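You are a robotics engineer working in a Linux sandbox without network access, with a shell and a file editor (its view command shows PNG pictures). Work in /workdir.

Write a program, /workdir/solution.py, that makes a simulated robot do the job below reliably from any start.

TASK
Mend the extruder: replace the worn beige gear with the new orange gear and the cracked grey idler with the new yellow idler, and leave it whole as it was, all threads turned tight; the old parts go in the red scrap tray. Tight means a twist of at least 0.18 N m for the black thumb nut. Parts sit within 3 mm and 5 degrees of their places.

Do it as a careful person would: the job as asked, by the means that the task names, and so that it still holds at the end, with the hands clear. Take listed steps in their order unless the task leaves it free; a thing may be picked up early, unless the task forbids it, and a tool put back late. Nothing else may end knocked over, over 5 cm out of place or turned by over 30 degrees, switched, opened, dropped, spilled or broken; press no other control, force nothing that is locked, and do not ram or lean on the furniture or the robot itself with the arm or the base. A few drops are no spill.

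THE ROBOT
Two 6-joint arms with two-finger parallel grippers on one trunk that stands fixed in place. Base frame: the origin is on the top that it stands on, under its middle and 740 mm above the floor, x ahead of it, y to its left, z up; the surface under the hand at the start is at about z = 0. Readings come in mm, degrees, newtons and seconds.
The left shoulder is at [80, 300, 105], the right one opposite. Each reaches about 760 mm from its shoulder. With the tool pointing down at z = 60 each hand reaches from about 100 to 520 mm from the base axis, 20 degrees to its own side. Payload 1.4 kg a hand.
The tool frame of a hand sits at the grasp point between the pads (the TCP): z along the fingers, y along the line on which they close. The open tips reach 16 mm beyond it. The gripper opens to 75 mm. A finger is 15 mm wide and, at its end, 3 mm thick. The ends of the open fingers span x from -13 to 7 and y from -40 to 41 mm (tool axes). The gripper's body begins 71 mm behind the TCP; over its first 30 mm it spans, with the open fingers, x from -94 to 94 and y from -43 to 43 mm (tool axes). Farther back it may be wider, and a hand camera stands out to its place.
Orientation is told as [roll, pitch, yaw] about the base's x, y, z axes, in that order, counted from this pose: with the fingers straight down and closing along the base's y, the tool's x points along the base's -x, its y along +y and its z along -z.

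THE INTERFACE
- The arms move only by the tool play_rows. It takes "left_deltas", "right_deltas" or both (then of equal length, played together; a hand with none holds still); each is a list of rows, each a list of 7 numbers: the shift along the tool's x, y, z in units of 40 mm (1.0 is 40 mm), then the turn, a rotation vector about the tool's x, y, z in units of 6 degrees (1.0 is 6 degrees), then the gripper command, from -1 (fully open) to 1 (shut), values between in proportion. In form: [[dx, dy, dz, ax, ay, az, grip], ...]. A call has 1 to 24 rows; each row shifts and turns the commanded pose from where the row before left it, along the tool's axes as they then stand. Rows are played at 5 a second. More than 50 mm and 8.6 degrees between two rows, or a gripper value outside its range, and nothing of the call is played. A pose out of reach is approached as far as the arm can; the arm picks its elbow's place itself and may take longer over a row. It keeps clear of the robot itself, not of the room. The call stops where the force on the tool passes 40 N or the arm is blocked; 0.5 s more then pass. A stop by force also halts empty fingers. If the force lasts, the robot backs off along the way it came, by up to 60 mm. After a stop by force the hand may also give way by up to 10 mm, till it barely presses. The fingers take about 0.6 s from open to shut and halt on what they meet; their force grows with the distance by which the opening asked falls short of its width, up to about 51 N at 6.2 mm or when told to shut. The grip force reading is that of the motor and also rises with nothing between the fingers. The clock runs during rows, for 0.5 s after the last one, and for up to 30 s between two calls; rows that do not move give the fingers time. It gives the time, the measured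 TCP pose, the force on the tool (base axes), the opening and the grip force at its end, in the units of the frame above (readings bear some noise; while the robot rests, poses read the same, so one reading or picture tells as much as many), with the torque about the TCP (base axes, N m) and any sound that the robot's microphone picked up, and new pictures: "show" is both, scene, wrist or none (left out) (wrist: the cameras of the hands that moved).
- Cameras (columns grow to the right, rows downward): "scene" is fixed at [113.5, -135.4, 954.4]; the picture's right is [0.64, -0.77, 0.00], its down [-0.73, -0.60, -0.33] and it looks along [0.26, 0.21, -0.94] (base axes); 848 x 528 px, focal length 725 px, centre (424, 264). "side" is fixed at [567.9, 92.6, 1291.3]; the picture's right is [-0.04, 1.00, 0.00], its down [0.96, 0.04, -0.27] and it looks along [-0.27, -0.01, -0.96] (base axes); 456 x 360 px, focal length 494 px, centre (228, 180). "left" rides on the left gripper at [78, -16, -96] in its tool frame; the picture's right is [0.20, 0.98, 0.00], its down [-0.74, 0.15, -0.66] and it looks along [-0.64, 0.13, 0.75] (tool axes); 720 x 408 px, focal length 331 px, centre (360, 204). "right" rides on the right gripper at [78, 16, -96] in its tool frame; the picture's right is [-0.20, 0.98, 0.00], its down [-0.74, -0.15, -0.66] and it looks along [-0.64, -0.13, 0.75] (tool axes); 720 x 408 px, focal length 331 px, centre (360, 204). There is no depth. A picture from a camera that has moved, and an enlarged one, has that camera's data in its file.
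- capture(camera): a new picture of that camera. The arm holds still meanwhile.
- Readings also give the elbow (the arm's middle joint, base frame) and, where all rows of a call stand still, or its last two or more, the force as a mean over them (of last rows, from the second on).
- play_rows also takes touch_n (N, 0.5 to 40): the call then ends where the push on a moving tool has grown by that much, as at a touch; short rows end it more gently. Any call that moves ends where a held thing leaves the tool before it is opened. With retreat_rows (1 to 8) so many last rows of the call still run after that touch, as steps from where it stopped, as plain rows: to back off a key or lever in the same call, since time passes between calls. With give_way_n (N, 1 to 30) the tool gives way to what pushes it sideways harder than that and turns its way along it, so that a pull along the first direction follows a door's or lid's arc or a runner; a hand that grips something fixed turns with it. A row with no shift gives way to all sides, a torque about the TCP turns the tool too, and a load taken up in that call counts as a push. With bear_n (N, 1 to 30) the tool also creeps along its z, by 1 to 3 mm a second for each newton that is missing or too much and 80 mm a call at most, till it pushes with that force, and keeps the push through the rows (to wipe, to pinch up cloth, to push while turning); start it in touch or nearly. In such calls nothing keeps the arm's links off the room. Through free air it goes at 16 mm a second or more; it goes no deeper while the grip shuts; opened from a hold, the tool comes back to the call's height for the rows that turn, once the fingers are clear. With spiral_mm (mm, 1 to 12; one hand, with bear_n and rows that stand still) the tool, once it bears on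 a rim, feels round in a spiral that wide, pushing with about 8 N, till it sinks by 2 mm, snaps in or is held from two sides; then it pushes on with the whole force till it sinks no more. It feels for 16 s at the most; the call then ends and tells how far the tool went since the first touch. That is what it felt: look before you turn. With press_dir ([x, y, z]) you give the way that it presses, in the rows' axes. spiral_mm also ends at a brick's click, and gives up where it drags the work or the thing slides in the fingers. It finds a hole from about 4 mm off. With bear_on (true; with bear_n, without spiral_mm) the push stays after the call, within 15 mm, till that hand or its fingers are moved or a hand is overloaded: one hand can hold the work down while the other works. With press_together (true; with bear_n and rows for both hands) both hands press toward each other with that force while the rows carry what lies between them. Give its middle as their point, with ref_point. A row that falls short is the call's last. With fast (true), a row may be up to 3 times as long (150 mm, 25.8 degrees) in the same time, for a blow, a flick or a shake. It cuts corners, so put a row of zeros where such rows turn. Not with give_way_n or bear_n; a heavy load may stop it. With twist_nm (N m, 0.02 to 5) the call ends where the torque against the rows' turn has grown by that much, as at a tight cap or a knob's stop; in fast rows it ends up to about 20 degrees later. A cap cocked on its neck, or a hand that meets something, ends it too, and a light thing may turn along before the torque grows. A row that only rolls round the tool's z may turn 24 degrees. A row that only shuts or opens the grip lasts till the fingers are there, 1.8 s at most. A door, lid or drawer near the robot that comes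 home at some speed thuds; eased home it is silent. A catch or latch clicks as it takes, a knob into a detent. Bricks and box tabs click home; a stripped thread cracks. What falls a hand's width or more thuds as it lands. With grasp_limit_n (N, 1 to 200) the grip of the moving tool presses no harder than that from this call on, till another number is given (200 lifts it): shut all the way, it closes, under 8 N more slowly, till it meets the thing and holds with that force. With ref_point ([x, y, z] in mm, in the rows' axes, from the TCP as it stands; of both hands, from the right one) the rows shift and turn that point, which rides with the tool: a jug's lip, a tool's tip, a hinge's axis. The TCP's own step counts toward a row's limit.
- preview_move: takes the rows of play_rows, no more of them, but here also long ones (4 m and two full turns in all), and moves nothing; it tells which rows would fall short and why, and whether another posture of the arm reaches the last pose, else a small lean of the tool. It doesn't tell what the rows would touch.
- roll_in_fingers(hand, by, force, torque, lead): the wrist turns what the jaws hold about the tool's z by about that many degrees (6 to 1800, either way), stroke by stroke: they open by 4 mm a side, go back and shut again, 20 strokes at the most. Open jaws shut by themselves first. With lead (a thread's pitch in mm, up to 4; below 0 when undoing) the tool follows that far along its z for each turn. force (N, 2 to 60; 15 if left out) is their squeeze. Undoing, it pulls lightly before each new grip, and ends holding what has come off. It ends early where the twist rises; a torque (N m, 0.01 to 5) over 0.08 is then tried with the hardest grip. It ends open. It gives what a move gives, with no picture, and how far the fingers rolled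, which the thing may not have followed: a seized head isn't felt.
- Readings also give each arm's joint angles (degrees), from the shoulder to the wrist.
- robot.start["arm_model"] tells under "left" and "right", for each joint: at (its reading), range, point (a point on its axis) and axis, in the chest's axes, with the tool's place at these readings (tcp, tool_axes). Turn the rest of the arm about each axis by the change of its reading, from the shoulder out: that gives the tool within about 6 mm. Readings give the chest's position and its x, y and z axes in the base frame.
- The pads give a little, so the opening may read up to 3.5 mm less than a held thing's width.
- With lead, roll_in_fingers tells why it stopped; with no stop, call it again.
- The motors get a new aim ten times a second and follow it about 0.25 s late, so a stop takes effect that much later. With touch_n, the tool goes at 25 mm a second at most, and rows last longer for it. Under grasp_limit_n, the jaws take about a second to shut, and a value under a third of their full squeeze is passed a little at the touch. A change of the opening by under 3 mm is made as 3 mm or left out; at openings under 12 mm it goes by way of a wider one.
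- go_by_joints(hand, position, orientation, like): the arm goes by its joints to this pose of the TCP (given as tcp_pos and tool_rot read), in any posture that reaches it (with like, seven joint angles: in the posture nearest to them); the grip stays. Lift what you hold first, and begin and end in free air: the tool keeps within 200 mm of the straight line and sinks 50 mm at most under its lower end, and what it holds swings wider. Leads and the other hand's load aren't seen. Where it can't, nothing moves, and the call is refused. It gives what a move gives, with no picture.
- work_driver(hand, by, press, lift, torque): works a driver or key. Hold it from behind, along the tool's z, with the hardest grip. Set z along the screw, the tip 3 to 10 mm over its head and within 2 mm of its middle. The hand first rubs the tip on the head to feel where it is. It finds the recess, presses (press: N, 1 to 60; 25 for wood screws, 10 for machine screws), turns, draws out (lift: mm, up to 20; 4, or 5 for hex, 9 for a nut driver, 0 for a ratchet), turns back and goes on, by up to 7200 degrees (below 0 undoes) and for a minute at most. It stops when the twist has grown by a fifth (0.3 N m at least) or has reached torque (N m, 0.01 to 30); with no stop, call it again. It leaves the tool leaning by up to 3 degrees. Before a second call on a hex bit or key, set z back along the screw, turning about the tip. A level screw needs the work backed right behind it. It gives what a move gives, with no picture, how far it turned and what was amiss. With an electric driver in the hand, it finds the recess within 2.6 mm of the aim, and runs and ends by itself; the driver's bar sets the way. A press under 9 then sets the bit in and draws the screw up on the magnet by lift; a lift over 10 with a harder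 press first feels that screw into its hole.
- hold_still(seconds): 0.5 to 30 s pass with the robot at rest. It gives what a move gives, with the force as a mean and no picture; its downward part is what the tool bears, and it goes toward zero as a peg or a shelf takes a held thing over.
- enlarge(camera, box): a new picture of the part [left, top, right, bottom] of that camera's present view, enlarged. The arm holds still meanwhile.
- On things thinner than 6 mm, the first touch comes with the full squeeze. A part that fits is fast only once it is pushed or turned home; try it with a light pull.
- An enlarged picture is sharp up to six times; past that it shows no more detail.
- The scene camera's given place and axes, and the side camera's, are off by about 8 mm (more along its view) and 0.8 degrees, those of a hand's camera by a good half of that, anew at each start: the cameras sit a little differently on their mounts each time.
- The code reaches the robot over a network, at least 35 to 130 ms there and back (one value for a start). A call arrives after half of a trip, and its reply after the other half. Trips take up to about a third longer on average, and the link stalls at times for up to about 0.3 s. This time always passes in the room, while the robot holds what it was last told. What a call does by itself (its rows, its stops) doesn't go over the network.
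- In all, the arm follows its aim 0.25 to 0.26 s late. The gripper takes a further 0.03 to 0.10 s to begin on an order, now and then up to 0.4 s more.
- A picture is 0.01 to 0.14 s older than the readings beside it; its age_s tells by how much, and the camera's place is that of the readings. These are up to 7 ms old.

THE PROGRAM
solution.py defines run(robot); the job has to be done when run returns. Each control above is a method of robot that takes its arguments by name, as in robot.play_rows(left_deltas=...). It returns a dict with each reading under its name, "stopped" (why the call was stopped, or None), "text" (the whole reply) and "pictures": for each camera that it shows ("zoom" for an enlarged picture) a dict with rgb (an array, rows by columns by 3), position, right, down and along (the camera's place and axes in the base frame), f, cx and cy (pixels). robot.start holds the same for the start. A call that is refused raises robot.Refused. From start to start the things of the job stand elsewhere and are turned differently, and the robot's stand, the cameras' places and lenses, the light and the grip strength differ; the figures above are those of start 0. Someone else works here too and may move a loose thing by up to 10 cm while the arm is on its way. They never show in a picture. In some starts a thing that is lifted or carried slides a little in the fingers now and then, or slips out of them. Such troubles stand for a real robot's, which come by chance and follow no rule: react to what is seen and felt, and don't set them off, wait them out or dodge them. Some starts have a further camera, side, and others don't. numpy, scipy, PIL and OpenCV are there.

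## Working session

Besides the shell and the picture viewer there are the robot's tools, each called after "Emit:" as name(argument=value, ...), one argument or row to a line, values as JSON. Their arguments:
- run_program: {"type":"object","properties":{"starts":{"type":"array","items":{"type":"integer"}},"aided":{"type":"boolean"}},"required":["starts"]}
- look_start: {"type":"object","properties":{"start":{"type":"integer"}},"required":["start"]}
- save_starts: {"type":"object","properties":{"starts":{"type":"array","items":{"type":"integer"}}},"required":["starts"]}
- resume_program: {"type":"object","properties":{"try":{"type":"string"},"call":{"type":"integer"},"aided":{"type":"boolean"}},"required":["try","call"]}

Start 0 reads:
time: 0.0
left_tcp_pos: [397.2, 294.0, 114.2]
left_tool_rot: [-0.7, 0.8, 0.1]
left_force: [-0.2, 0.4, 0.9]
left_ft_torque: [0.0, -0.01, -0.01]
left_gripper_width: 75.1
left_grasp_force: 0.0
left_joint angles: [0.6, 25.2, 0.0, 76.3, 79.3, 89.3, 0.7]
left_elbow: [192.9, 299.1, 344.0]
right_tcp_pos: [398.5, -294.0, 121.2]
right_tool_rot: [0.6, 1.2, -0.2]
right_force: [-0.2, 0.9, -0.5]
right_ft_torque: [0.0, 0.04, -0.01]
right_gripper_width: 75.1
right_grasp_force: 0.1
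right_joint angles: [0.6, 26.0, 0.0, 73.6, 81.6, 89.4, 0.9]
right_elbow: [196.0, -299.1, 342.2]
chest position: [0.1, 0.0, 105.1]
chest axes: [[1.0, 0.0, 0.0], [0.0, 1.0, 0.0], [0.0, 0.0, 1.0]]
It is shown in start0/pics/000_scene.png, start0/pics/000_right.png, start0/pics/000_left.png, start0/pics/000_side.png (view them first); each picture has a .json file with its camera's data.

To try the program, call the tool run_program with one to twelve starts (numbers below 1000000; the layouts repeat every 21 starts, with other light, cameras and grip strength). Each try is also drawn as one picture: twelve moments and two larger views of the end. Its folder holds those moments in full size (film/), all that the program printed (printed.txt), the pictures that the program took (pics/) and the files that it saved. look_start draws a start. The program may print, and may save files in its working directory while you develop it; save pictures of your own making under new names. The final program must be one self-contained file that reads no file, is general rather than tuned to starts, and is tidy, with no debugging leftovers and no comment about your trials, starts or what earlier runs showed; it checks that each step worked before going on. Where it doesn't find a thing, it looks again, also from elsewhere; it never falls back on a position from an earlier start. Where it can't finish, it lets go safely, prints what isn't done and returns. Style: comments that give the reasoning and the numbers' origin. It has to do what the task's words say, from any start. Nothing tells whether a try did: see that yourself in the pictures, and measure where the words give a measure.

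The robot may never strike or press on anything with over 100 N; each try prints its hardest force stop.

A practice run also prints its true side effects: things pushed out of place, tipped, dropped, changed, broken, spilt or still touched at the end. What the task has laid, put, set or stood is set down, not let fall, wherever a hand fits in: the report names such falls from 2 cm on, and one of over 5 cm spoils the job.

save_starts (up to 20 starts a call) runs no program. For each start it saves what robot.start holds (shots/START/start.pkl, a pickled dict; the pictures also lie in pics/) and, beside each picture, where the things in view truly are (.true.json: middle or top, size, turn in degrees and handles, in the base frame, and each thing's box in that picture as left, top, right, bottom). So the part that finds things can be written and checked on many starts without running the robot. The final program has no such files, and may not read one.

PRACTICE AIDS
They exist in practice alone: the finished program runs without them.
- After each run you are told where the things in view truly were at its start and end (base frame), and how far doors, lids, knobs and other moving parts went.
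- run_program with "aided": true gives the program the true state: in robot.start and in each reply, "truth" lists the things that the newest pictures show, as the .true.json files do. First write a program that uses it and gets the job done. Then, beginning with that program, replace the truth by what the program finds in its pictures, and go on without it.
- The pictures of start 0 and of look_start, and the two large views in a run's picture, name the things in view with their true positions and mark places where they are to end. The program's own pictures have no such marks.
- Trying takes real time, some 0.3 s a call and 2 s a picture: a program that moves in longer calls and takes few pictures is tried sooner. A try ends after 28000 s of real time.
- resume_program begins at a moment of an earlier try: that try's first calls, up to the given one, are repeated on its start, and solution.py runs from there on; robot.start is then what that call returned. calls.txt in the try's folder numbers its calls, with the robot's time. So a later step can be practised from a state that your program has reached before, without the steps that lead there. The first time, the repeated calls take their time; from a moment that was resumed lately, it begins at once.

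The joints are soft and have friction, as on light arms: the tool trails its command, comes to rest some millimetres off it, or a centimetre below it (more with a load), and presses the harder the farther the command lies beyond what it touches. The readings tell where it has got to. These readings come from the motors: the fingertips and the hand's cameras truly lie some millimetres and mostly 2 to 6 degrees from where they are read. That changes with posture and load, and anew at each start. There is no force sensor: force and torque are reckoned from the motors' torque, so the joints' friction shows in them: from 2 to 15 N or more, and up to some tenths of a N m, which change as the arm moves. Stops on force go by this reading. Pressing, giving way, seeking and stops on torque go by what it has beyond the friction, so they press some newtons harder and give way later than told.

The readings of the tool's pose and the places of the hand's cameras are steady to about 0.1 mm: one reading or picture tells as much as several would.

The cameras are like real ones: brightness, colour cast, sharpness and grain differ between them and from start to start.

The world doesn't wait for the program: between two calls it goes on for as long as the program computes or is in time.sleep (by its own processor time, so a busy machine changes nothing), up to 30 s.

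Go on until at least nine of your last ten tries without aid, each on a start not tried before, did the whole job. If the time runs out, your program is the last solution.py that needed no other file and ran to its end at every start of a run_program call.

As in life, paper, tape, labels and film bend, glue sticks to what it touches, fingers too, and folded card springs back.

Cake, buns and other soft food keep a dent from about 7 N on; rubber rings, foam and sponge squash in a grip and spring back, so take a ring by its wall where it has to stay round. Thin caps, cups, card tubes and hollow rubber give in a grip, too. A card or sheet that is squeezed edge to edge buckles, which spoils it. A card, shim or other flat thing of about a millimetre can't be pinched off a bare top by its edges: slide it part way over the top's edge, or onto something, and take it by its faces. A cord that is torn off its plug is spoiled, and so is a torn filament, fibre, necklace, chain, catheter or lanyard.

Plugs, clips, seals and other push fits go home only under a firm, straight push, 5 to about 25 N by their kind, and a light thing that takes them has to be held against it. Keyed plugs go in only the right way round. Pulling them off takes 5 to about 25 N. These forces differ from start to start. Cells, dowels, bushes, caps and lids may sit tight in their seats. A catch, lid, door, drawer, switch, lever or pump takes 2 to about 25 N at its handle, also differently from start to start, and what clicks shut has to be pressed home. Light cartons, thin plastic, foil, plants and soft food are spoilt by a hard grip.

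```bash
cd /workdir; ls -laR . | head -50; cat start0/pics/*.json; nproc; free -g; python3 -c "import numpy, scipy, cv2, PIL; print(numpy.__version__, scipy.__version__, cv2.__version__, PIL.__version__)"; python3 --version
```

```text
.:
total 16
drwxr-xr-x  4 agent agent 4096 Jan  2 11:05 .
drwxr-xr-x 22 root  root  4096 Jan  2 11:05 ..
drwxr-xr-x  2 agent agent 4096 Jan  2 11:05 pics
drwxr-xr-x  3 agent agent 4096 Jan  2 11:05 start0

./pics:
total 8
drwxr-xr-x 2 agent agent 4096 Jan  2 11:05 .
drwxr-xr-x 4 agent agent 4096 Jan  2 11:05 ..

./start0:
total 12
drwxr-xr-x 3 agent agent 4096 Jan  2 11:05 .
drwxr-xr-x 4 agent agent 4096 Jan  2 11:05 ..
drwxr-xr-x 2 agent agent 4096 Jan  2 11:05 pics

./start0/pics:
total 1800
drwxr-xr-x 2 agent agent   4096 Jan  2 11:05 .
drwxr-xr-x 3 agent agent   4096 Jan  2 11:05 ..
-rw-r--r-- 1 agent agent    196 Jan  1  1970 000_left.json
-rw-r--r-- 1 agent agent 396356 Jan  1  1970 000_left.png
-rw-r--r-- 1 agent agent    197 Jan  1  1970 000_right.json
-rw-r--r-- 1 agent agent 378765 Jan  1  1970 000_right.png
-rw-r--r-- 1 agent agent    194 Jan  1  1970 000_scene.json
-rw-r--r-- 1 agent agent 742902 Jan  1  1970 000_scene.png
-rw-r--r-- 1 agent agent    193 Jan  1  1970 000_side.json
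-rw-r--r-- 1 agent agent 294557 Jan  1  1970 000_side.png
{"position": [320.8, 279.2, 212.1], "right": [-0.2044, 0.9788, -0.0092], "down": [0.7465, 0.1619, 0.6454], "along": [0.6331, 0.1251, -0.7638], "f": 330.9, "cx": 360.0, "cy": 204.0, "age_s": 0.041}{"position": [322.0, -278.5, 218.6], "right": [0.2079, 0.9782, 0.0065], "down": [0.7505, -0.1637, 0.6402], "along": [0.6273, -0.1283, -0.7682], "f": 330.9, "cx": 360.0, "cy": 204.0, "age_s": 0.044}{"position": [113.5, -135.4, 954.4], "right": [0.6388, -0.7694, 0.0], "down": [-0.7258, -0.6026, -0.3319], "along": [0.2553, 0.212, -0.9433], "f": 725.3, "cx": 424.0, "cy": 264.0, "age_s": 0.05}{"position": [567.9, 92.6, 1291.3], "right": [-0.038, 0.9993, 0.0], "down": [0.961, 0.0366, -0.2741], "along": [-0.2739, -0.0104, -0.9617], "f": 494.5, "cx": 228.0, "cy": 180.0, "age_s": 0.026}2
               total        used        free      shared  buff/cache   available
Mem:               3           0           3           0           0           3
Swap:              0           0           0
2.3.5 1.16.1 4.12.0 12.3.0
Python 3.13.15
```

View /workdir/start0/pics/000_scene.png

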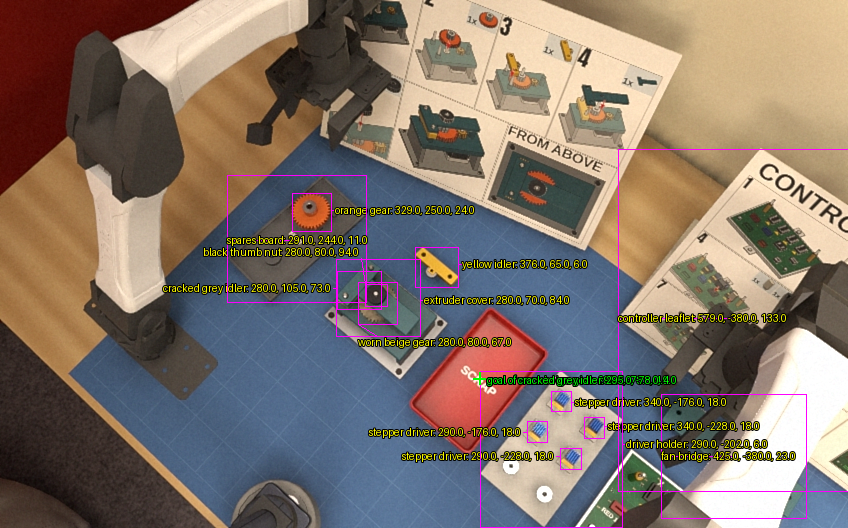

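View /workdir/start0/pics/000_right.png

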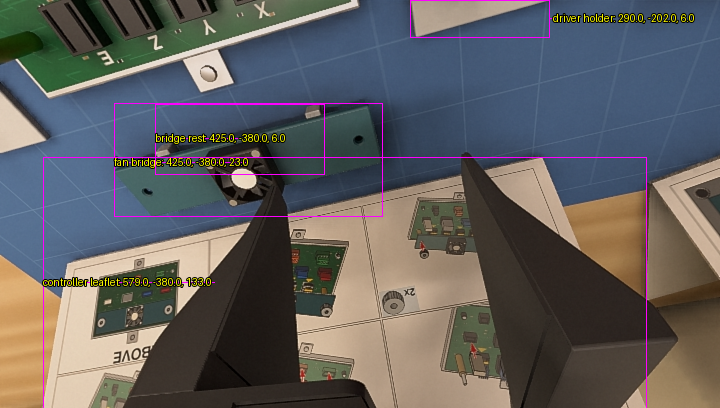

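View /workdir/start0/pics/000_left.png

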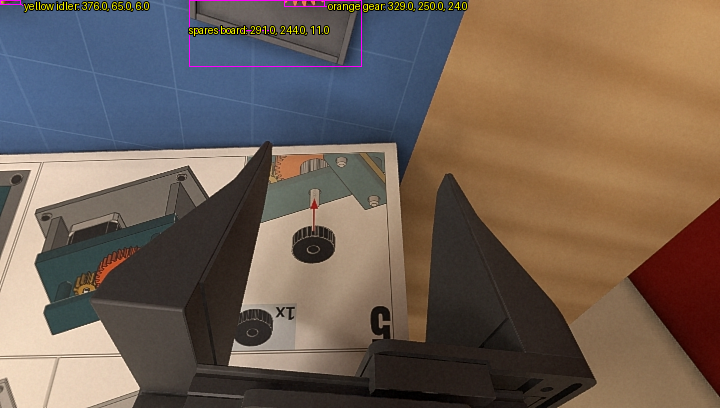

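View /workdir/start0/pics/000_side.png

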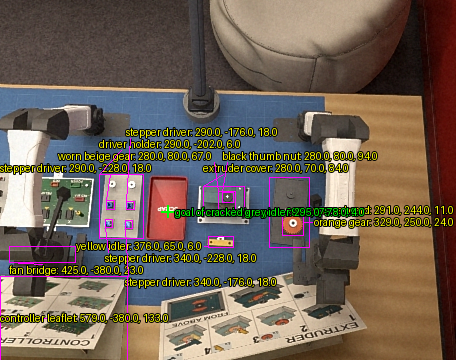

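Emit:
save_starts(
  starts=[0,1,2,3,4,5,6,7,8,9,10,11,12,13,14,15,16,17,18,19],
)

```text
shots/0: start.pkl, pics/000_scene.true.json, pics/000_right.true.json, pics/000_left.true.json, pics/000_side.true.json
shots/1: start.pkl, pics/000_scene.true.json, pics/000_right.true.json, pics/000_left.true.json, pics/000_side.true.json
shots/2: start.pkl, pics/000_scene.true.json, pics/000_right.true.json, pics/000_left.true.json, pics/000_side.true.json
shots/3: start.pkl, pics/000_scene.true.json, pics/000_right.true.json, pics/000_left.true.json, pics/000_side.true.json
shots/4: start.pkl, pics/000_scene.true.json, pics/000_right.true.json, pics/000_left.true.json, pics/000_side.true.json
shots/5: start.pkl, pics/000_scene.true.json, pics/000_right.true.json, pics/000_left.true.json, pics/000_side.true.json
shots/6: start.pkl, pics/000_scene.true.json, pics/000_right.true.json, pics/000_left.true.json, pics/000_side.true.json
shots/7: start.pkl, pics/000_scene.true.json, pics/000_right.true.json, pics/000_left.true.json, pics/000_side.true.json
shots/8: start.pkl, pics/000_scene.true.json, pics/000_right.true.json, pics/000_left.true.json, pics/000_side.true.json
shots/9: start.pkl, pics/000_scene.true.json, pics/000_right.true.json, pics/000_left.true.json, pics/000_side.true.json
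shots/10: start.pkl, pics/000_scene.true.json, pics/000_right.true.json, pics/000_left.true.json, pics/000_side.true.json
shots/11: start.pkl, pics/000_scene.true.json, pics/000_right.true.json, pics/000_left.true.json, pics/000_side.true.json
shots/12: start.pkl, pics/000_scene.true.json, pics/000_right.true.json, pics/000_left.true.json, pics/000_side.true.json
shots/13: start.pkl, pics/000_scene.true.json, pics/000_right.true.json, pics/000_left.true.json, pics/000_side.true.json
shots/14: start.pkl, pics/000_scene.true.json, pics/000_right.true.json, pics/000_left.true.json, pics/000_side.true.json
shots/15: start.pkl, pics/000_scene.true.json, pics/000_right.true.json, pics/000_left.true.json, pics/000_side.true.json
shots/16: start.pkl, pics/000_scene.true.json, pics/000_right.true.json, pics/000_left.true.json, pics/000_side.true.json
shots/17: start.pkl, pics/000_scene.true.json, pics/000_right.true.json, pics/000_left.true.json, pics/000_side.true.json
shots/18: start.pkl, pics/000_scene.true.json, pics/000_right.true.json, pics/000_left.true.json, pics/000_side.true.json
shots/19: start.pkl, pics/000_scene.true.json, pics/000_right.true.json, pics/000_left.true.json, pics/000_side.true.json
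```

```bash
cd /workdir; ls -R shots/0 shots/1; for f in shots/0/pics/*true.json; do echo $f; cat $f; echo; done
```

```text
shots/0:
pics
start.pkl

shots/0/pics:
000_left.json
000_left.png
000_left.true.json
000_right.json
000_right.png
000_right.true.json
000_scene.json
000_scene.png
000_scene.true.json
000_side.json
000_side.png
000_side.true.json

shots/1:
pics
start.pkl

shots/1/pics:
000_left.json
000_left.png
000_left.true.json
000_right.json
000_right.png
000_right.true.json
000_scene.json
000_scene.png
000_scene.true.json
000_side.json
000_side.png
000_side.true.json
shots/0/pics/000_left.true.json
{"time_s": 0.0, "things": [{"name": "orange gear", "centre": [329.0, 250.0, 24.0], "size": [54.0, 54.0, 24.0], "yaw": 66.0, "tilt": 0, "foot_top_z": [12.0, 36.0], "box": [284, 0, 324, 6]}, {"name": "yellow idler", "centre": [376.0, 65.0, 6.0], "size": [26.0, 66.0, 13.0], "yaw": 178.0, "tilt": 0, "foot_top_z": [0.0, 13.0], "box": [0, 0, 20, 4]}, {"name": "extruder cover", "centre": [280.0, 70.0, 84.0], "size": [100.0, 64.0, 8.0], "yaw": -90.0, "tilt": 0, "foot_top_z": [80.0, 88.0]}, {"name": "black thumb nut", "centre": [280.0, 80.0, 94.0], "size": [26.0, 26.0, 13.0], "yaw": -90.0, "tilt": 0, "foot_top_z": [88.0, 101.0]}, {"name": "worn beige gear", "centre": [280.0, 80.0, 67.0], "size": [54.0, 54.0, 24.0], "yaw": -90.0, "tilt": 0, "foot_top_z": [55.0, 79.0]}, {"name": "cracked grey idler", "centre": [280.0, 105.0, 73.0], "size": [26.0, 66.0, 13.0], "yaw": -90.0, "tilt": 0, "foot_top_z": [67.0, 80.0]}, {"name": "red scrap tray", "top": [295.0, -78.0, 4.0], "size": [90.0, 160.0], "yaw": -90.0}, {"name": "stepper driver", "centre": [340.0, -228.0, 18.0], "size": [15.0, 20.0, 23.0], "yaw": -90.0, "tilt": 0, "foot_top_z": [6.0, 29.0]}, {"name": "fan bridge", "centre": [425.0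, -380.0, 23.0], "size": [184.0, 44.0, 21.0], "yaw": -90.0, "tilt": 0, "foot_top_z": [12.0, 33.0]}, {"name": "bridge rest", "centre": [425.0, -380.0, 6.0], "size": [150.0, 50.0, 12.0], "yaw": -90.0, "tilt": 0, "foot_top_z": [0.0, 12.0]}, {"name": "stepper driver", "centre": [290.0, -228.0, 18.0], "size": [15.0, 20.0, 23.0], "yaw": -90.0, "tilt": 0, "foot_top_z": [6.0, 29.0]}, {"name": "spares board", "centre": [291.0, 244.0, 11.0], "size": [90.0, 180.0, 22.0], "yaw": -95.0, "tilt": 0, "foot_top_z": [0.0, 22.0], "box": [189, 0, 361, 66]}, {"name": "stepper driver", "centre": [340.0, -176.0, 18.0], "size": [15.0, 20.0, 23.0], "yaw": -90.0, "tilt": 0, "foot_top_z": [6.0, 29.0]}, {"name": "driver holder", "centre": [290.0, -202.0, 6.0], "size": [100.0, 170.0, 12.0], "yaw": -90.0, "tilt": 0, "foot_top_z": [0.0, 12.0]}, {"name": "stepper driver", "centre": [290.0, -176.0, 18.0], "size": [15.0, 20.0, 23.0], "yaw": -90.0, "tilt": 0, "foot_top_z": [6.0, 29.0]}, {"name": "controller leaflet", "centre": [579.0, -380.0, 133.0], "size": [420.0, 193.0, 265.0], "yaw": -90.0, "tilt": 0, "foot_top_z": [0.0, 265.0]}]}
shots/0/pics/000_right.true.json
{"time_s": 0.0, "things": [{"name": "orange gear", "centre": [329.0, 250.0, 24.0], "size": [54.0, 54.0, 24.0], "yaw": 66.0, "tilt": 0, "foot_top_z": [12.0, 36.0]}, {"name": "yellow idler", "centre": [376.0, 65.0, 6.0], "size": [26.0, 66.0, 13.0], "yaw": 178.0, "tilt": 0, "foot_top_z": [0.0, 13.0]}, {"name": "extruder cover", "centre": [280.0, 70.0, 84.0], "size": [100.0, 64.0, 8.0], "yaw": -90.0, "tilt": 0, "foot_top_z": [80.0, 88.0]}, {"name": "black thumb nut", "centre": [280.0, 80.0, 94.0], "size": [26.0, 26.0, 13.0], "yaw": -90.0, "tilt": 0, "foot_top_z": [88.0, 101.0]}, {"name": "worn beige gear", "centre": [280.0, 80.0, 67.0], "size": [54.0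, 54.0, 24.0], "yaw": -90.0, "tilt": 0, "foot_top_z": [55.0, 79.0]}, {"name": "cracked grey idler", "centre": [280.0, 105.0, 73.0], "size": [26.0, 66.0, 13.0], "yaw": -90.0, "tilt": 0, "foot_top_z": [67.0, 80.0]}, {"name": "red scrap tray", "top": [295.0, -78.0, 4.0], "size": [90.0, 160.0], "yaw": -90.0}, {"name": "stepper driver", "centre": [340.0, -228.0, 18.0], "size": [15.0, 20.0, 23.0], "yaw": -90.0, "tilt": 0, "foot_top_z": [6.0, 29.0]}, {"name": "fan bridge", "centre": [425.0, -380.0, 23.0], "size": [184.0, 44.0, 21.0], "yaw": -90.0, "tilt": 0, "foot_top_z": [12.0, 33.0], "box": [114, 103, 382, 216]}, {"name": "bridge rest", "centre": [425.0, -380.0, 6.0], "size": [150.0, 50.0, 12.0], "yaw": -90.0, "tilt": 0, "foot_top_z": [0.0, 12.0], "box": [155, 104, 324, 174]}, {"name": "stepper driver", "centre": [290.0, -228.0, 18.0], "size": [15.0, 20.0, 23.0], "yaw": -90.0, "tilt": 0, "foot_top_z": [6.0, 29.0]}, {"name": "spares board", "centre": [291.0, 244.0, 11.0], "size": [90.0, 180.0, 22.0], "yaw": -95.0, "tilt": 0, "foot_top_z": [0.0, 22.0]}, {"name": "stepper driver", "centre": [340.0, -176.0, 18.0], "size": [15.0, 20.0, 23.0], "yaw": -90.0, "tilt": 0, "foot_top_z": [6.0, 29.0]}, {"name": "driver holder", "centre": [290.0, -202.0, 6.0], "size": [100.0, 170.0, 12.0], "yaw": -90.0, "tilt": 0, "foot_top_z": [0.0, 12.0], "box": [410, 0, 549, 37]}, {"name": "stepper driver", "centre": [290.0, -176.0, 18.0], "size": [15.0, 20.0, 23.0], "yaw": -90.0, "tilt": 0, "foot_top_z": [6.0, 29.0]}, {"name": "controller leaflet", "centre": [579.0, -380.0, 133.0], "size": [420.0, 193.0, 265.0], "yaw": -90.0, "tilt": 0, "foot_top_z": [0.0, 265.0], "box": [43, 157, 646, 408]}]}
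shots/0/pics/000_scene.true.json
{"time_s": 0.0, "things": [{"name": "orange gear", "centre": [329.0, 250.0, 24.0], "size": [54.0, 54.0, 24.0], "yaw": 66.0, "tilt": 0, "foot_top_z": [12.0, 36.0], "box": [292, 193, 331, 231]}, {"name": "yellow idler", "centre": [376.0, 65.0, 6.0], "size": [26.0, 66.0, 13.0], "yaw": 178.0, "tilt": 0, "foot_top_z": [0.0, 13.0], "box": [415, 247, 458, 287]}, {"name": "extruder cover", "centre": [280.0, 70.0, 84.0], "size": [100.0, 64.0, 8.0], "yaw": -90.0, "tilt": 0, "foot_top_z": [80.0, 88.0], "box": [336, 259, 420, 336]}, {"name": "black thumb nut", "centre": [280.0, 80.0, 94.0], "size": [26.0, 26.0, 13.0], "yaw": -90.0, "tilt": 0, "foot_top_z": [88.0, 101.0], "box": [365, 284, 387, 306]}, {"name": "worn beige gear", "centre": [280.0, 80.0, 67.0], "size": [54.0, 54.0, 24.0], "yaw": -90.0, "tilt": 0, "foot_top_z": [55.0, 79.0], "box": [358, 282, 397, 324]}, {"name": "cracked grey idler", "centre": [280.0, 105.0, 73.0], "size": [26.0, 66.0, 13.0], "yaw": -90.0, "tilt": 0, "foot_top_z": [67.0, 80.0], "box": [337, 271, 381, 309]}, {"name": "red scrap tray", "top": [295.0, -78.0, 4.0], "size": [90.0, 160.0], "yaw": -90.0}, {"name": "stepper driver", "centre": [340.0, -228.0, 18.0], "size": [15.0, 20.0, 23.0], "yaw": -90.0, "tilt": 0, "foot_top_z": [6.0, 29.0], "box": [584, 417, 604, 438]}, {"name": "fan bridge", "centre": [425.0, -380.0, 23.0], "size": [184.0, 44.0, 21.0], "yaw": -90.0, "tilt": 0, "foot_top_z": [12.0, 33.0], "box": [661, 394, 806, 518]}, {"name": "bridge rest", "centre": [425.0, -380.0, 6.0], "size": [150.0, 50.0, 12.0], "yaw": -90.0, "tilt": 0, "foot_top_z": [0.0, 12.0]}, {"name": "stepper driver", "centre": [290.0, -228.0, 18.0], "size": [15.0, 20.0, 23.0], "yaw": -90.0, "tilt": 0, "foot_top_z": [6.0, 29.0], "box": [560, 448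, 581, 469]}, {"name": "spares board", "centre": [291.0, 244.0, 11.0], "size": [90.0, 180.0, 22.0], "yaw": -95.0, "tilt": 0, "foot_top_z": [0.0, 22.0], "box": [227, 175, 366, 302]}, {"name": "stepper driver", "centre": [340.0, -176.0, 18.0], "size": [15.0, 20.0, 23.0], "yaw": -90.0, "tilt": 0, "foot_top_z": [6.0, 29.0], "box": [551, 391, 571, 411]}, {"name": "driver holder", "centre": [290.0, -202.0, 6.0], "size": [100.0, 170.0, 12.0], "yaw": -90.0, "tilt": 0, "foot_top_z": [0.0, 12.0], "box": [480, 371, 622, 527]}, {"name": "stepper driver", "centre": [290.0, -176.0, 18.0], "size": [15.0, 20.0, 23.0], "yaw": -90.0, "tilt": 0, "foot_top_z": [6.0, 29.0], "box": [527, 421, 547, 442]}, {"name": "controller leaflet", "centre": [579.0, -380.0, 133.0], "size": [420.0, 193.0, 265.0], "yaw": -90.0, "tilt": 0, "foot_top_z": [0.0, 265.0], "box": [618, 149, 848, 491]}]}
shots/0/pics/000_side.true.json
{"time_s": 0.0, "things": [{"name": "orange gear", "centre": [329.0, 250.0, 24.0], "size": [54.0, 54.0, 24.0], "yaw": 66.0, "tilt": 0, "foot_top_z": [12.0, 36.0], "box": [282, 214, 303, 235]}, {"name": "yellow idler", "centre": [376.0, 65.0, 6.0], "size": [26.0, 66.0, 13.0], "yaw": 178.0, "tilt": 0, "foot_top_z": [0.0, 13.0], "box": [208, 236, 233, 247]}, {"name": "extruder cover", "centre": [280.0, 70.0, 84.0], "size": [100.0, 64.0, 8.0], "yaw": -90.0, "tilt": 0, "foot_top_z": [80.0, 88.0], "box": [203, 186, 244, 212]}, {"name": "black thumb nut", "centre": [280.0, 80.0, 94.0], "size": [26.0, 26.0, 13.0], "yaw": -90.0, "tilt": 0, "foot_top_z": [88.0, 101.0], "box": [222, 192, 233, 202]}, {"name": "worn beige gear", "centre": [280.0, 80.0, 67.0], "size": [54.0, 54.0, 24.0], "yaw": -90.0, "tilt": 0, "foot_top_z": [55.0, 79.0], "box": [218, 191, 235, 211]}, {"name": "cracked grey idler",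 "centre": [280.0, 105.0, 73.0], "size": [26.0, 66.0, 13.0], "yaw": -90.0, "tilt": 0, "foot_top_z": [67.0, 80.0]}, {"name": "red scrap tray", "top": [295.0, -78.0, 4.0], "size": [90.0, 160.0], "yaw": -90.0}, {"name": "stepper driver", "centre": [340.0, -228.0, 18.0], "size": [15.0, 20.0, 23.0], "yaw": -90.0, "tilt": 0, "foot_top_z": [6.0, 29.0], "box": [105, 219, 112, 227]}, {"name": "fan bridge", "centre": [425.0, -380.0, 23.0], "size": [184.0, 44.0, 21.0], "yaw": -90.0, "tilt": 0, "foot_top_z": [12.0, 33.0], "box": [9, 246, 75, 262]}, {"name": "bridge rest", "centre": [425.0, -380.0, 6.0], "size": [150.0, 50.0, 12.0], "yaw": -90.0, "tilt": 0, "foot_top_z": [0.0, 12.0]}, {"name": "stepper driver", "centre": [290.0, -228.0, 18.0], "size": [15.0, 20.0, 23.0], "yaw": -90.0, "tilt": 0, "foot_top_z": [6.0, 29.0], "box": [106, 200, 114, 209]}, {"name": "spares board", "centre": [291.0, 244.0, 11.0], "size": [90.0, 180.0, 22.0], "yaw": -95.0, "tilt": 0, "foot_top_z": [0.0, 22.0], "box": [269, 177, 309, 247]}, {"name": "stepper driver", "centre": [340.0, -176.0, 18.0], "size": [15.0, 20.0, 23.0], "yaw": -90.0, "tilt": 0, "foot_top_z": [6.0, 29.0], "box": [125, 220, 132, 228]}, {"name": "driver holder", "centre": [290.0, -202.0, 6.0], "size": [100.0, 170.0, 12.0], "yaw": -90.0, "tilt": 0, "foot_top_z": [0.0, 12.0], "box": [99, 174, 143, 238]}, {"name": "stepper driver", "centre": [290.0, -176.0, 18.0], "size": [15.0, 20.0, 23.0], "yaw": -90.0, "tilt": 0, "foot_top_z": [6.0, 29.0], "box": [126, 201, 134, 209]}, {"name": "controller leaflet", "centre": [579.0, -380.0, 133.0], "size": [420.0, 193.0, 265.0], "yaw": -90.0, "tilt": 0, "foot_top_z": [0.0, 265.0], "box": [0, 276, 127, 360]}]}
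```

```bash
cd /workdir; cat > tab.py <<'E'
import json,pickle,glob,sys
for s in range(20):
    t=json.load(open(f'shots/{s}/pics/000_scene.true.json'))['things']
    d=pickle.load(open(f'shots/{s}/start.pkl','rb'))
    sc=d['pictures']['scene']
    print(s,list(d['pictures']),sc['position'],sc['along'],sc['f'],sc['rgb'].shape)
    for th in t:
        if any(k in th['name'] for k in ['stepper','fan','bridge','driver']): continue
        print('   ',th['name'],th.get('centre',th.get('top')),th['size'],th['yaw'],th.get('tilt'), 'box' in th)
d=pickle.load(open(f'shots/0/start.pkl','rb'))
for k,v in d.items():
    if k!='pictures': print(k,v)
E
python3 tab.py
```

```text
0 ['scene', 'right', 'left', 'side'] [ 113.5 -135.4  954.4] [ 0.2553  0.212  -0.9433] 725.3 (528, 848, 3)
    orange gear [329.0, 250.0, 24.0] [54.0, 54.0, 24.0] 66.0 0 True
    yellow idler [376.0, 65.0, 6.0] [26.0, 66.0, 13.0] 178.0 0 True
    extruder cover [280.0, 70.0, 84.0] [100.0, 64.0, 8.0] -90.0 0 True
    black thumb nut [280.0, 80.0, 94.0] [26.0, 26.0, 13.0] -90.0 0 True
    worn beige gear [280.0, 80.0, 67.0] [54.0, 54.0, 24.0] -90.0 0 True
    cracked grey idler [280.0, 105.0, 73.0] [26.0, 66.0, 13.0] -90.0 0 True
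    red scrap tray [295.0, -78.0, 4.0] [90.0, 160.0] -90.0 None False
    spares board [291.0, 244.0, 11.0] [90.0, 180.0, 22.0] -95.0 0 True
    controller leaflet [579.0, -380.0, 133.0] [420.0, 193.0, 265.0] -90.0 0 True
1 ['scene', 'right', 'left', 'side'] [131.6 828.3 384.4] [ 0.2136 -0.9293 -0.3013] 725.3 (528, 848, 3)
    orange gear [411.0, 230.0, 19.0] [54.0, 54.0, 24.0] 24.0 16 True
    yellow idler [378.0, 127.0, 6.0] [26.0, 66.0, 13.0] 62.0 0 True
    extruder cover [280.0, 120.0, 84.0] [100.0, 64.0, 8.0] -90.0 0 True
    black thumb nut [280.0, 130.0, 94.0] [26.0, 26.0, 13.0] -90.0 0 True
    worn beige gear [280.0, 130.0, 67.0] [54.0, 54.0, 24.0] -90.0 0 True
    cracked grey idler [280.0, 155.0, 73.0] [26.0, 66.0, 13.0] -90.0 0 True
    red scrap tray [295.0, -28.0, 4.0] [90.0, 160.0] -90.0 None False
    spares board [312.0, 252.0, 11.0] [90.0, 180.0, 22.0] -91.0 0 True
    controller leaflet [579.0, -330.0, 133.0] [420.0, 193.0, 265.0] -90.0 0 True
2 ['scene', 'right', 'left', 'side'] [-460.6 -914.   469.5] [ 0.5764  0.7839 -0.2307] 725.3 (528, 848, 3)
    orange gear [385.0, 367.0, 12.0] [54.0, 54.0, 24.0] 142.0 0 True
    yellow idler [167.0, 200.0, 6.0] [26.0, 66.0, 13.0] 19.0 0 True
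    extruder cover [280.0, 120.0, 84.0] [100.0, 64.0, 8.0] -90.0 0 True
    black thumb nut [280.0, 130.0, 94.0] [26.0, 26.0, 13.0] -90.0 0 True
    worn beige gear [280.0, 130.0, 67.0] [54.0, 54.0, 24.0] -90.0 0 True
    cracked grey idler [280.0, 155.0, 73.0] [26.0, 66.0, 13.0] -90.0 0 True
    red scrap tray [295.0, -28.0, 4.0] [90.0, 160.0] -90.0 None False
    spares board [295.0, 280.0, 11.0] [90.0, 180.0, 22.0] -90.0 0 True
    controller leaflet [579.0, -330.0, 133.0] [420.0, 193.0, 265.0] -90.0 0 True
3 ['scene', 'right', 'left', 'side'] [-297.7  924.5  447.7] [ 0.6501 -0.6797 -0.3397] 725.3 (528, 848, 3)
    orange gear [164.0, 465.0, 12.0] [54.0, 54.0, 24.0] 23.0 0 True
    yellow idler [370.0, 591.0, 6.0] [26.0, 66.0, 13.0] 160.0 0 True
    extruder cover [280.0, 320.0, 84.0] [100.0, 64.0, 8.0] -90.0 0 True
    black thumb nut [280.0, 330.0, 94.0] [26.0, 26.0, 13.0] -90.0 0 True
    worn beige gear [280.0, 330.0, 67.0] [54.0, 54.0, 24.0] -90.0 0 True
    cracked grey idler [280.0, 355.0, 73.0] [26.0, 66.0, 13.0] -90.0 0 True
    red scrap tray [295.0, 172.0, 4.0] [90.0, 160.0] -90.0 None False
    black terminal plug [354.0, -308.0, 18.0] [10.0, 12.0, 22.0] -90.0 0 TrueTraceback (most recent call last):
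  File "/workdir/tab.py", line 9, in <module>
    print('   ',th['name'],th.get('centre',th.get('top')),th['size'],th['yaw'],th.get('tilt'), 'box' in th)
                                                          ~~^^^^^^^^
KeyError: 'size'
```

```bash
cd /workdir; cat > mont.py <<'E'
import sys,cv2,numpy as np
def mont(files,out,cols=3,w=None):
    ims=[cv2.imread(f) if isinstance(f,str) else f for f in files]
    h0,w0=ims[0].shape[:2]
    if w: h0=int(h0*w/w0); w0=w
    ims=[cv2.resize(i,(w0,h0),interpolation=cv2.INTER_AREA if i.shape[1]>w0 else cv2.INTER_CUBIC) for i in ims]
    while len(ims)%cols: ims.append(np.zeros_like(ims[0]))
    cv2.imwrite(out,np.vstack([np.hstack(ims[i:i+cols]) for i in range(0,len(ims),cols)]))
if __name__=='__main__':
    mont(sys.argv[4:],sys.argv[1],int(sys.argv[2]),int(sys.argv[3]))
E
mkdir -p v; python3 mont.py v/m1.png 3 640 shots/{0,1,2,3,4,5,6,7,8}/pics/000_scene.png;  python3 mont.py v/m2.png 3 640 shots/{9,10,11,12,13,14,15,16,17,18,19}/pics/000_scene.png
```

```text
(no output)
```

```bash
cd /workdir; cat > tab.py <<'E'
import json,pickle,glob,sys
for s in range(20):
    t=json.load(open(f'shots/{s}/pics/000_scene.true.json'))['things']
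    d=pickle.load(open(f'shots/{s}/start.pkl','rb'))
    sc=d['pictures']['scene']
    print(s,list(d['pictures']),sc['position'],sc['along'],sc['f'],d['left_tcp_pos'],d['right_tcp_pos'])
    o=[]
    for th in t:
        if any(k in th['name'] for k in ['orange gear','yellow idler','thumb nut','scrap','spares']):
            print('   ',th['name'],th.get('centre',th.get('top')),th['yaw'],th.get('tilt'), 'box' in th,end=' | ')
        else: o.append(th['name'])
    print('\n    ',sorted(set(o)))
d=pickle.load(open(f'shots/0/start.pkl','rb'))
for k,v in d.items():
    if k!='pictures': print(k,v)
E
python3 tab.py
```

```text
0 ['scene', 'right', 'left', 'side'] [ 113.5 -135.4  954.4] [ 0.2553  0.212  -0.9433] 725.3 [397.2, 294.0, 114.2] [398.5, -294.0, 121.2]
    orange gear [329.0, 250.0, 24.0] 66.0 0 True |     yellow idler [376.0, 65.0, 6.0] 178.0 0 True |     black thumb nut [280.0, 80.0, 94.0] -90.0 0 True |     red scrap tray [295.0, -78.0, 4.0] -90.0 None False |     spares board [291.0, 244.0, 11.0] -95.0 0 True | 
     ['bridge rest', 'controller leaflet', 'cracked grey idler', 'driver holder', 'extruder cover', 'fan bridge', 'stepper driver', 'worn beige gear']
1 ['scene', 'right', 'left', 'side'] [131.6 828.3 384.4] [ 0.2136 -0.9293 -0.3013] 725.3 [396.5, 293.9, 114.3] [397.7, -295.1, 121.8]
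    orange gear [411.0, 230.0, 19.0] 24.0 16 True |     yellow idler [378.0, 127.0, 6.0] 62.0 0 True |     black thumb nut [280.0, 130.0, 94.0] -90.0 0 True |     red scrap tray [295.0, -28.0, 4.0] -90.0 None False |     spares board [312.0, 252.0, 11.0] -91.0 0 True | 
     ['bridge rest', 'controller leaflet', 'cracked grey idler', 'driver holder', 'extruder cover', 'fan bridge', 'stepper driver', 'worn beige gear']
2 ['scene', 'right', 'left', 'side'] [-460.6 -914.   469.5] [ 0.5764  0.7839 -0.2307] 725.3 [395.6, 294.5, 118.5] [398.3, -294.7, 121.4]
    orange gear [385.0, 367.0, 12.0] 142.0 0 True |     yellow idler [167.0, 200.0, 6.0] 19.0 0 True |     black thumb nut [280.0, 130.0, 94.0] -90.0 0 True |     red scrap tray [295.0, -28.0, 4.0] -90.0 None False |     spares board [295.0, 280.0, 11.0] -90.0 0 True | 
     ['bridge rest', 'controller leaflet', 'cracked grey idler', 'driver holder', 'extruder cover', 'fan bridge', 'stepper driver', 'worn beige gear']
3 ['scene', 'right', 'left', 'side'] [-297.7  924.5  447.7] [ 0.6501 -0.6797 -0.3397] 725.3 [397.3, 294.1, 113.4] [398.1, -294.7, 121.4]
    orange gear [164.0, 465.0, 12.0] 23.0 0 True |     yellow idler [370.0, 591.0, 6.0] 160.0 0 True |     black thumb nut [280.0, 330.0, 94.0] -90.0 0 True |     red scrap tray [295.0, 172.0, 4.0] -90.0 None False |     red scrap tray [295.0, 172.0, 12.0] -90.0 0 True | 
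     ['black terminal plug', 'cracked grey idler', 'extruder cover', 'extruder leaflet', 'green terminal plug', 'grey relay', 'memory stick', 'motor pinion', 'orange terminal plug', 'plug holder', 'worn beige gear']
4 ['scene', 'right', 'left', 'side'] [-191.   979.4  464.4] [ 0.5511 -0.7469 -0.3721] 725.3 [397.5, 293.0, 114.3] [398.3, -293.5, 121.4]
    orange gear [363.0, 561.0, 16.0] 147.0 10 True |     yellow idler [182.0, 473.0, 6.0] 32.0 0 True |     black thumb nut [280.0, 330.0, 94.0] -90.0 0 True |     red scrap tray [295.0, 172.0, 4.0] -90.0 None False |     red scrap tray [295.0, 172.0, 12.0] -90.0 0 True | 
     ['black terminal plug', 'cracked grey idler', 'extruder cover', 'fan bridge', 'green terminal plug', 'grey relay', 'memory stick', 'motor pinion', 'orange terminal plug', 'plug holder', 'worn beige gear']
5 ['scene', 'right', 'left', 'side'] [ 36.3 805.1 483.5] [ 0.2185 -0.8452 -0.4877] 713.0 [397.7, 293.7, 114.5] [398.0, -294.8, 121.2]
    orange gear [237.0, 359.0, 21.0] 38.0 0 True |     yellow idler [199.0, 130.0, 6.0] 175.0 0 True |     black thumb nut [280.0, 130.0, 94.0] -90.0 0 True |     red scrap tray [295.0, -28.0, 4.0] -90.0 None False |     spares board [304.0, 317.0, 11.0] -102.0 0 True | 
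     ['bridge rest', 'controller leaflet', 'cracked grey idler', 'driver holder', 'extruder cover', 'fan bridge', 'stepper driver', 'worn beige gear']
6 ['scene', 'right', 'left', 'side'] [-362.9  832.   429.1] [ 0.7473 -0.5811 -0.3222] 725.3 [397.2, 294.1, 114.2] [397.4, -293.9, 121.3]
    orange gear [181.0, 498.0, 19.0] -18.0 16 True |     yellow idler [419.0, 384.0, 6.0] 80.0 0 True |     black thumb nut [280.0, 330.0, 94.0] -90.0 0 True |     red scrap tray [295.0, 172.0, 4.0] -90.0 None False |     red scrap tray [295.0, 172.0, 12.0] -90.0 0 True | 
     ['black terminal plug', 'cracked grey idler', 'extruder cover', 'fan bridge', 'green terminal plug', 'grey relay', 'memory stick', 'motor pinion', 'orange terminal plug', 'plug holder', 'worn beige gear']
7 ['scene', 'right', 'left', 'side'] [-429.7 -881.2  415.7] [ 0.5955  0.7788 -0.1968] 725.3 [397.2, 294.4, 114.1] [397.8, -294.3, 121.5]
    orange gear [280.0, 347.0, 18.0] 144.0 15 True |     yellow idler [430.0, 313.0, 6.0] -9.0 0 False |     black thumb nut [280.0, 130.0, 94.0] -90.0 0 True |     red scrap tray [295.0, -28.0, 4.0] -90.0 None False |     spares board [263.0, 291.0, 11.0] -121.0 0 True | 
     ['bridge rest', 'controller leaflet', 'cracked grey idler', 'driver holder', 'extruder cover', 'fan bridge', 'stepper driver', 'worn beige gear']
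8 ['scene', 'right', 'left', 'side'] [-332.5 -607.9  349.7] [ 0.6548  0.7276 -0.2043] 725.3 [396.6, 293.8, 107.1] [397.9, -294.0, 123.7]
    orange gear [252.0, 313.0, 17.0] 34.0 11 True |     yellow idler [177.0, 200.0, 16.0] -65.0 27 True |     black thumb nut [230.0, 80.0, 94.0] -90.0 0 True |     red scrap tray [245.0, -78.0, 4.0] -90.0 None False |     spares board [225.0, 236.0, 11.0] -78.0 0 True | 
     ['bridge rest', 'controller leaflet', 'cracked grey idler', 'driver holder', 'extruder cover', 'extruder leaflet', 'fan bridge', 'stepper driver', 'worn beige gear']
9 ['scene', 'right', 'left', 'side'] [-796.6 -727.4  409.9] [ 0.7869  0.5936 -0.1684] 725.3 [396.0, 294.3, 118.0] [397.5, -294.7, 121.3]
    orange gear [323.0, 378.0, 12.0] 75.0 0 True |     yellow idler [128.0, 164.0, 6.0] -61.0 0 True |     black thumb nut [280.0, 130.0, 94.0] -90.0 0 True |     red scrap tray [295.0, -28.0, 4.0] -90.0 None False |     spares board [295.0, 280.0, 11.0] -90.0 0 True | 
     ['bridge rest', 'controller leaflet', 'cracked grey idler', 'driver holder', 'extruder cover', 'extruder leaflet', 'fan bridge', 'stepper driver', 'worn beige gear']
10 ['scene', 'right', 'left', 'side'] [ 166.7 -848.8  353.7] [ 0.1134  0.9698 -0.2161] 725.3 [397.5, 293.5, 114.0] [398.2, -294.9, 121.3]
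    orange gear [148.0, 130.0, 12.0] -5.0 0 True |     yellow idler [420.0, 172.0, 6.0] 68.0 0 True |     black thumb nut [280.0, 130.0, 94.0] -90.0 0 True |     red scrap tray [295.0, -28.0, 4.0] -90.0 None False |     spares board [226.0, 247.0, 11.0] -63.0 0 True | 
     ['bridge rest', 'controller leaflet', 'cracked grey idler', 'driver holder', 'extruder cover', 'extruder leaflet', 'fan bridge', 'stepper driver', 'worn beige gear']
11 ['scene', 'right', 'left', 'side'] [ 187.3 -845.6  351. ] [ 0.0491  0.9751 -0.2163] 725.3 [397.5, 294.0, 117.0] [397.8, -294.9, 121.5]
    orange gear [184.0, 184.0, 12.0] 14.0 0 True |     yellow idler [365.0, 323.0, 11.0] 44.0 12 True |     black thumb nut [280.0, 130.0, 94.0] -90.0 0 True |     red scrap tray [295.0, -28.0, 4.0] -90.0 None False |     spares board [256.0, 317.0, 11.0] -87.0 0 True | 
     ['bridge rest', 'controller leaflet', 'cracked grey idler', 'driver holder', 'extruder cover', 'extruder leaflet', 'fan bridge', 'stepper driver', 'worn beige gear']
12 ['scene', 'right', 'left', 'side'] [-168.3 -641.6  459.6] [ 0.5134  0.7869 -0.3423] 725.3 [397.2, 293.9, 114.0] [397.7, -293.8, 121.6]
    orange gear [311.0, 130.0, 12.0] 160.0 0 True |     yellow idler [259.0, 324.0, 10.0] 63.0 28 True |     black thumb nut [230.0, 80.0, 94.0] -90.0 0 True |     red scrap tray [245.0, -78.0, 4.0] -90.0 None False |     spares board [230.0, 275.0, 11.0] -117.0 0 True | 
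     ['bridge rest', 'controller leaflet', 'cracked grey idler', 'driver holder', 'extruder cover', 'fan bridge', 'stepper driver', 'worn beige gear']
13 ['scene', 'right', 'left', 'side'] [ -511.5 -1802.    831.1] [ 0.3752  0.8773 -0.2994] 725.3 [397.3, 294.1, 113.9] [397.8, -294.4, 121.4]
    orange gear [349.0, 72.0, 16.0] 167.0 9 True |     yellow idler [229.0, 372.0, 6.0] 73.0 0 True |     black thumb nut [280.0, 130.0, 94.0] -90.0 0 True |     red scrap tray [295.0, -28.0, 4.0] -90.0 None False |     spares board [295.0, 280.0, 11.0] -90.0 0 True | 
     ['bridge rest', 'controller leaflet', 'cracked grey idler', 'driver holder', 'extruder cover', 'fan bridge', 'stepper driver', 'worn beige gear']
14 ['scene', 'right', 'left', 'side'] [-221.  -655.9  401.9] [ 0.5343  0.8082 -0.2477] 725.3 [397.5, 293.8, 116.3] [398.6, -294.7, 121.2]
    orange gear [162.0, 228.0, 12.0] 31.0 0 True |     yellow idler [330.0, 397.0, 6.0] -84.0 0 True |     black thumb nut [280.0, 130.0, 94.0] -90.0 0 True |     red scrap tray [295.0, -28.0, 4.0] -90.0 None False |     spares board [295.0, 280.0, 11.0] -90.0 0 True | 
     ['bridge rest', 'controller leaflet', 'cracked grey idler', 'driver holder', 'extruder cover', 'extruder leaflet', 'fan bridge', 'stepper driver', 'worn beige gear']
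15 ['scene', 'right', 'left', 'side'] [-336.1  948.8  425.2] [ 0.7072 -0.6346 -0.3117] 725.3 [396.9, 293.8, 114.3] [397.6, -294.5, 121.3]
    orange gear [140.0, 513.0, 21.0] 155.0 0 True |     yellow idler [375.0, 331.0, 6.0] -174.0 0 True |     black thumb nut [280.0, 330.0, 94.0] -90.0 0 True |     red scrap tray [295.0, 172.0, 4.0] -90.0 None False |     red scrap tray [295.0, 172.0, 12.0] -90.0 0 True | 
     ['black terminal plug', 'cracked grey idler', 'extruder cover', 'fan bridge', 'green terminal plug', 'grey relay', 'memory stick', 'motor pinion', 'orange terminal plug', 'plug holder', 'worn beige gear']
16 ['scene', 'right', 'left', 'side'] [-322.6 -636.9  491.9] [ 0.5943  0.7257 -0.3467] 725.3 [396.8, 293.4, 114.8] [398.0, -294.0, 122.2]
    orange gear [145.0, 188.0, 12.0] -65.0 0 True |     yellow idler [110.0, 80.0, 6.0] 106.0 0 True |     black thumb nut [230.0, 80.0, 94.0] -90.0 0 True |     red scrap tray [245.0, -78.0, 4.0] -90.0 None False |     spares board [259.0, 241.0, 11.0] -87.0 0 True | 
     ['bridge rest', 'controller leaflet', 'cracked grey idler', 'driver holder', 'extruder cover', 'extruder leaflet', 'fan bridge', 'stepper driver', 'worn beige gear']
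17 ['scene', 'right', 'left', 'side'] [-379.9  863.5  481.8] [ 0.727  -0.5679 -0.3859] 725.3 [397.7, 293.8, 114.4] [397.5, -293.7, 121.6]
    orange gear [287.0, 409.0, 19.0] 106.0 5 True |     yellow idler [124.0, 496.0, 6.0] 10.0 0 True |     black thumb nut [280.0, 330.0, 94.0] -90.0 0 True |     red scrap tray [295.0, 172.0, 4.0] -90.0 None False |     red scrap tray [295.0, 172.0, 12.0] -90.0 0 True | 
     ['black terminal plug', 'cracked grey idler', 'extruder cover', 'fan bridge', 'green terminal plug', 'grey relay', 'memory stick', 'motor pinion', 'orange terminal plug', 'plug holder', 'worn beige gear']
18 ['scene', 'right', 'left', 'side'] [-289.9 -574.4  443.6] [ 0.6394  0.6993 -0.3196] 725.3 [397.5, 293.6, 113.6] [396.9, -295.2, 121.4]
    orange gear [248.0, 175.0, 17.0] 91.0 11 True |     yellow idler [254.0, 285.0, 14.0] 42.0 3 True |     black thumb nut [230.0, 80.0, 94.0] -90.0 0 True |     red scrap tray [245.0, -78.0, 4.0] -90.0 None False |     spares board [281.0, 278.0, 11.0] -55.0 0 True | 
     ['bridge rest', 'controller leaflet', 'cracked grey idler', 'driver holder', 'extruder cover', 'fan bridge', 'stepper driver', 'worn beige gear']
19 ['scene', 'right', 'left', 'side'] [-308.5 -657.2  361.3] [ 0.6023  0.7726 -0.2005] 725.3 [397.3, 293.8, 116.4] [397.6, -296.2, 122.6]
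    orange gear [196.0, 359.0, 17.0] 68.0 12 True |     yellow idler [295.0, 358.0, 11.0] 65.0 16 True |     black thumb nut [230.0, 130.0, 94.0] -90.0 0 True |     red scrap tray [245.0, -28.0, 4.0] -90.0 None False |     spares board [296.0, 297.0, 11.0] -90.0 0 True | 
     ['bridge rest', 'controller leaflet', 'cracked grey idler', 'driver holder', 'extruder cover', 'extruder leaflet', 'fan bridge', 'stepper driver', 'worn beige gear']
stopped None
text time: 0.0
left_tcp_pos: [397.2, 294.0, 114.2]
left_tool_rot: [-0.7, 0.8, 0.1]
left_force: [-0.2, 0.4, 0.9]
left_ft_torque: [0.0, -0.01, -0.01]
left_gripper_width: 75.1
left_grasp_force: 0.0
left_joint angles: [0.6, 25.2, 0.0, 76.3, 79.3, 89.3, 0.7]
left_elbow: [192.9, 299.1, 344.0]
right_tcp_pos: [398.5, -294.0, 121.2]
right_tool_rot: [0.6, 1.2, -0.2]
right_force: [-0.2, 0.9, -0.5]
right_ft_torque: [0.0, 0.04, -0.01]
right_gripper_width: 75.1
right_grasp_force: 0.1
right_joint angles: [0.6, 26.0, 0.0, 73.6, 81.6, 89.4, 0.9]
right_elbow: [196.0, -299.1, 342.2]
chest position: [0.1, 0.0, 105.1]
chest axes: [[1.0, 0.0, 0.0], [0.0, 1.0, 0.0], [0.0, 0.0, 1.0]]
time 0.0
left_tcp_pos [397.2, 294.0, 114.2]
left_tool_rot [-0.7, 0.8, 0.1]
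left_force [-0.2, 0.4, 0.9]
left_ft_torque [0.0, -0.01, -0.01]
left_gripper_width 75.1
left_grasp_force 0.0
left_joint angles [0.6, 25.2, 0.0, 76.3, 79.3, 89.3, 0.7]
left_elbow [192.9, 299.1, 344.0]
right_tcp_pos [398.5, -294.0, 121.2]
right_tool_rot [0.6, 1.2, -0.2]
right_force [-0.2, 0.9, -0.5]
right_ft_torque [0.0, 0.04, -0.01]
right_gripper_width 75.1
right_grasp_force 0.1
right_joint angles [0.6, 26.0, 0.0, 73.6, 81.6, 89.4, 0.9]
right_elbow [196.0, -299.1, 342.2]
chest position [0.1, 0.0, 105.1]
chest axes [[1.0, 0.0, 0.0], [0.0, 1.0, 0.0], [0.0, 0.0, 1.0]]
arm_model {'left': {'at': [0.61, 25.23, 0.01, 76.28, 79.31, 89.31, 0.7], 'range': [[-148.0, 173.0], [-88.0, 118.0], [0.0, 0.0], [2.0, 175.0], [-88.0, 88.0], [2.0, 178.0], [-118.0, 118.0]], 'point': [[60.0, 300.0, -40.9], [80.0, 299.8, 0.0], [80.0, 299.8, 0.0], [192.5, 298.6, 238.8], [444.6, 295.9, 248.7], [483.0, 295.5, 174.2], [443.0, 295.5, 139.4]], 'axis': [[0.0, 0.0, -1.0], [0.0106, 0.9999, 0.0], [0.0, 0.0, 0.0], [0.0106, 0.9999, 0.0], [0.0106, 0.9999, 0.0], [0.9998, -0.0106, -0.0144], [0.0145, 0.0119, 0.9998]], 'slides': [False, False, False, False, False, False, False], 'tcp': [397.1, 293.9, 9.1], 'tool_axes': [[-0.9999, -0.0016, 0.0146], [-0.0018, 0.9999, -0.0119], [-0.0145, -0.0119, -0.9998]]}, 'right': {'at': [0.61, 26.02, 0.0, 73.6, 81.59, 89.38, 0.86], 'range': [[-148.0, 173.0], [-88.0, 118.0], [0.0, 0.0], [2.0, 175.0], [-88.0, 88.0], [2.0, 178.0], [-118.0, 118.0]], 'point': [[60.0, -300.0, -40.9], [80.0, -299.8, 0.0], [80.0, -299.8, 0.0], [195.8, -298.5, 237.3], [447.4, -295.9, 255.5], [485.3, -295.5, 180.7], [445.1, -295.5, 146.2]], 'axis': [[0.0, 0.0, 1.0], [-0.0106, 0.9999, 0.0], [0.0, 0.0, 0.0], [-0.0106, 0.9999, 0.0], [-0.0106, 0.9999, 0.0], [-0.9997, -0.0106, 0.0212], [-0.0213, 0.0107, -0.9997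]], 'slides': [False, False, False, False, False, False, False], 'tcp': [398.3, -293.9, 16.2], 'tool_axes': [[-0.9998, 0.0044, 0.0213], [0.0046, 0.9999, 0.0106], [-0.0213, 0.0107, -0.9997]]}}
```

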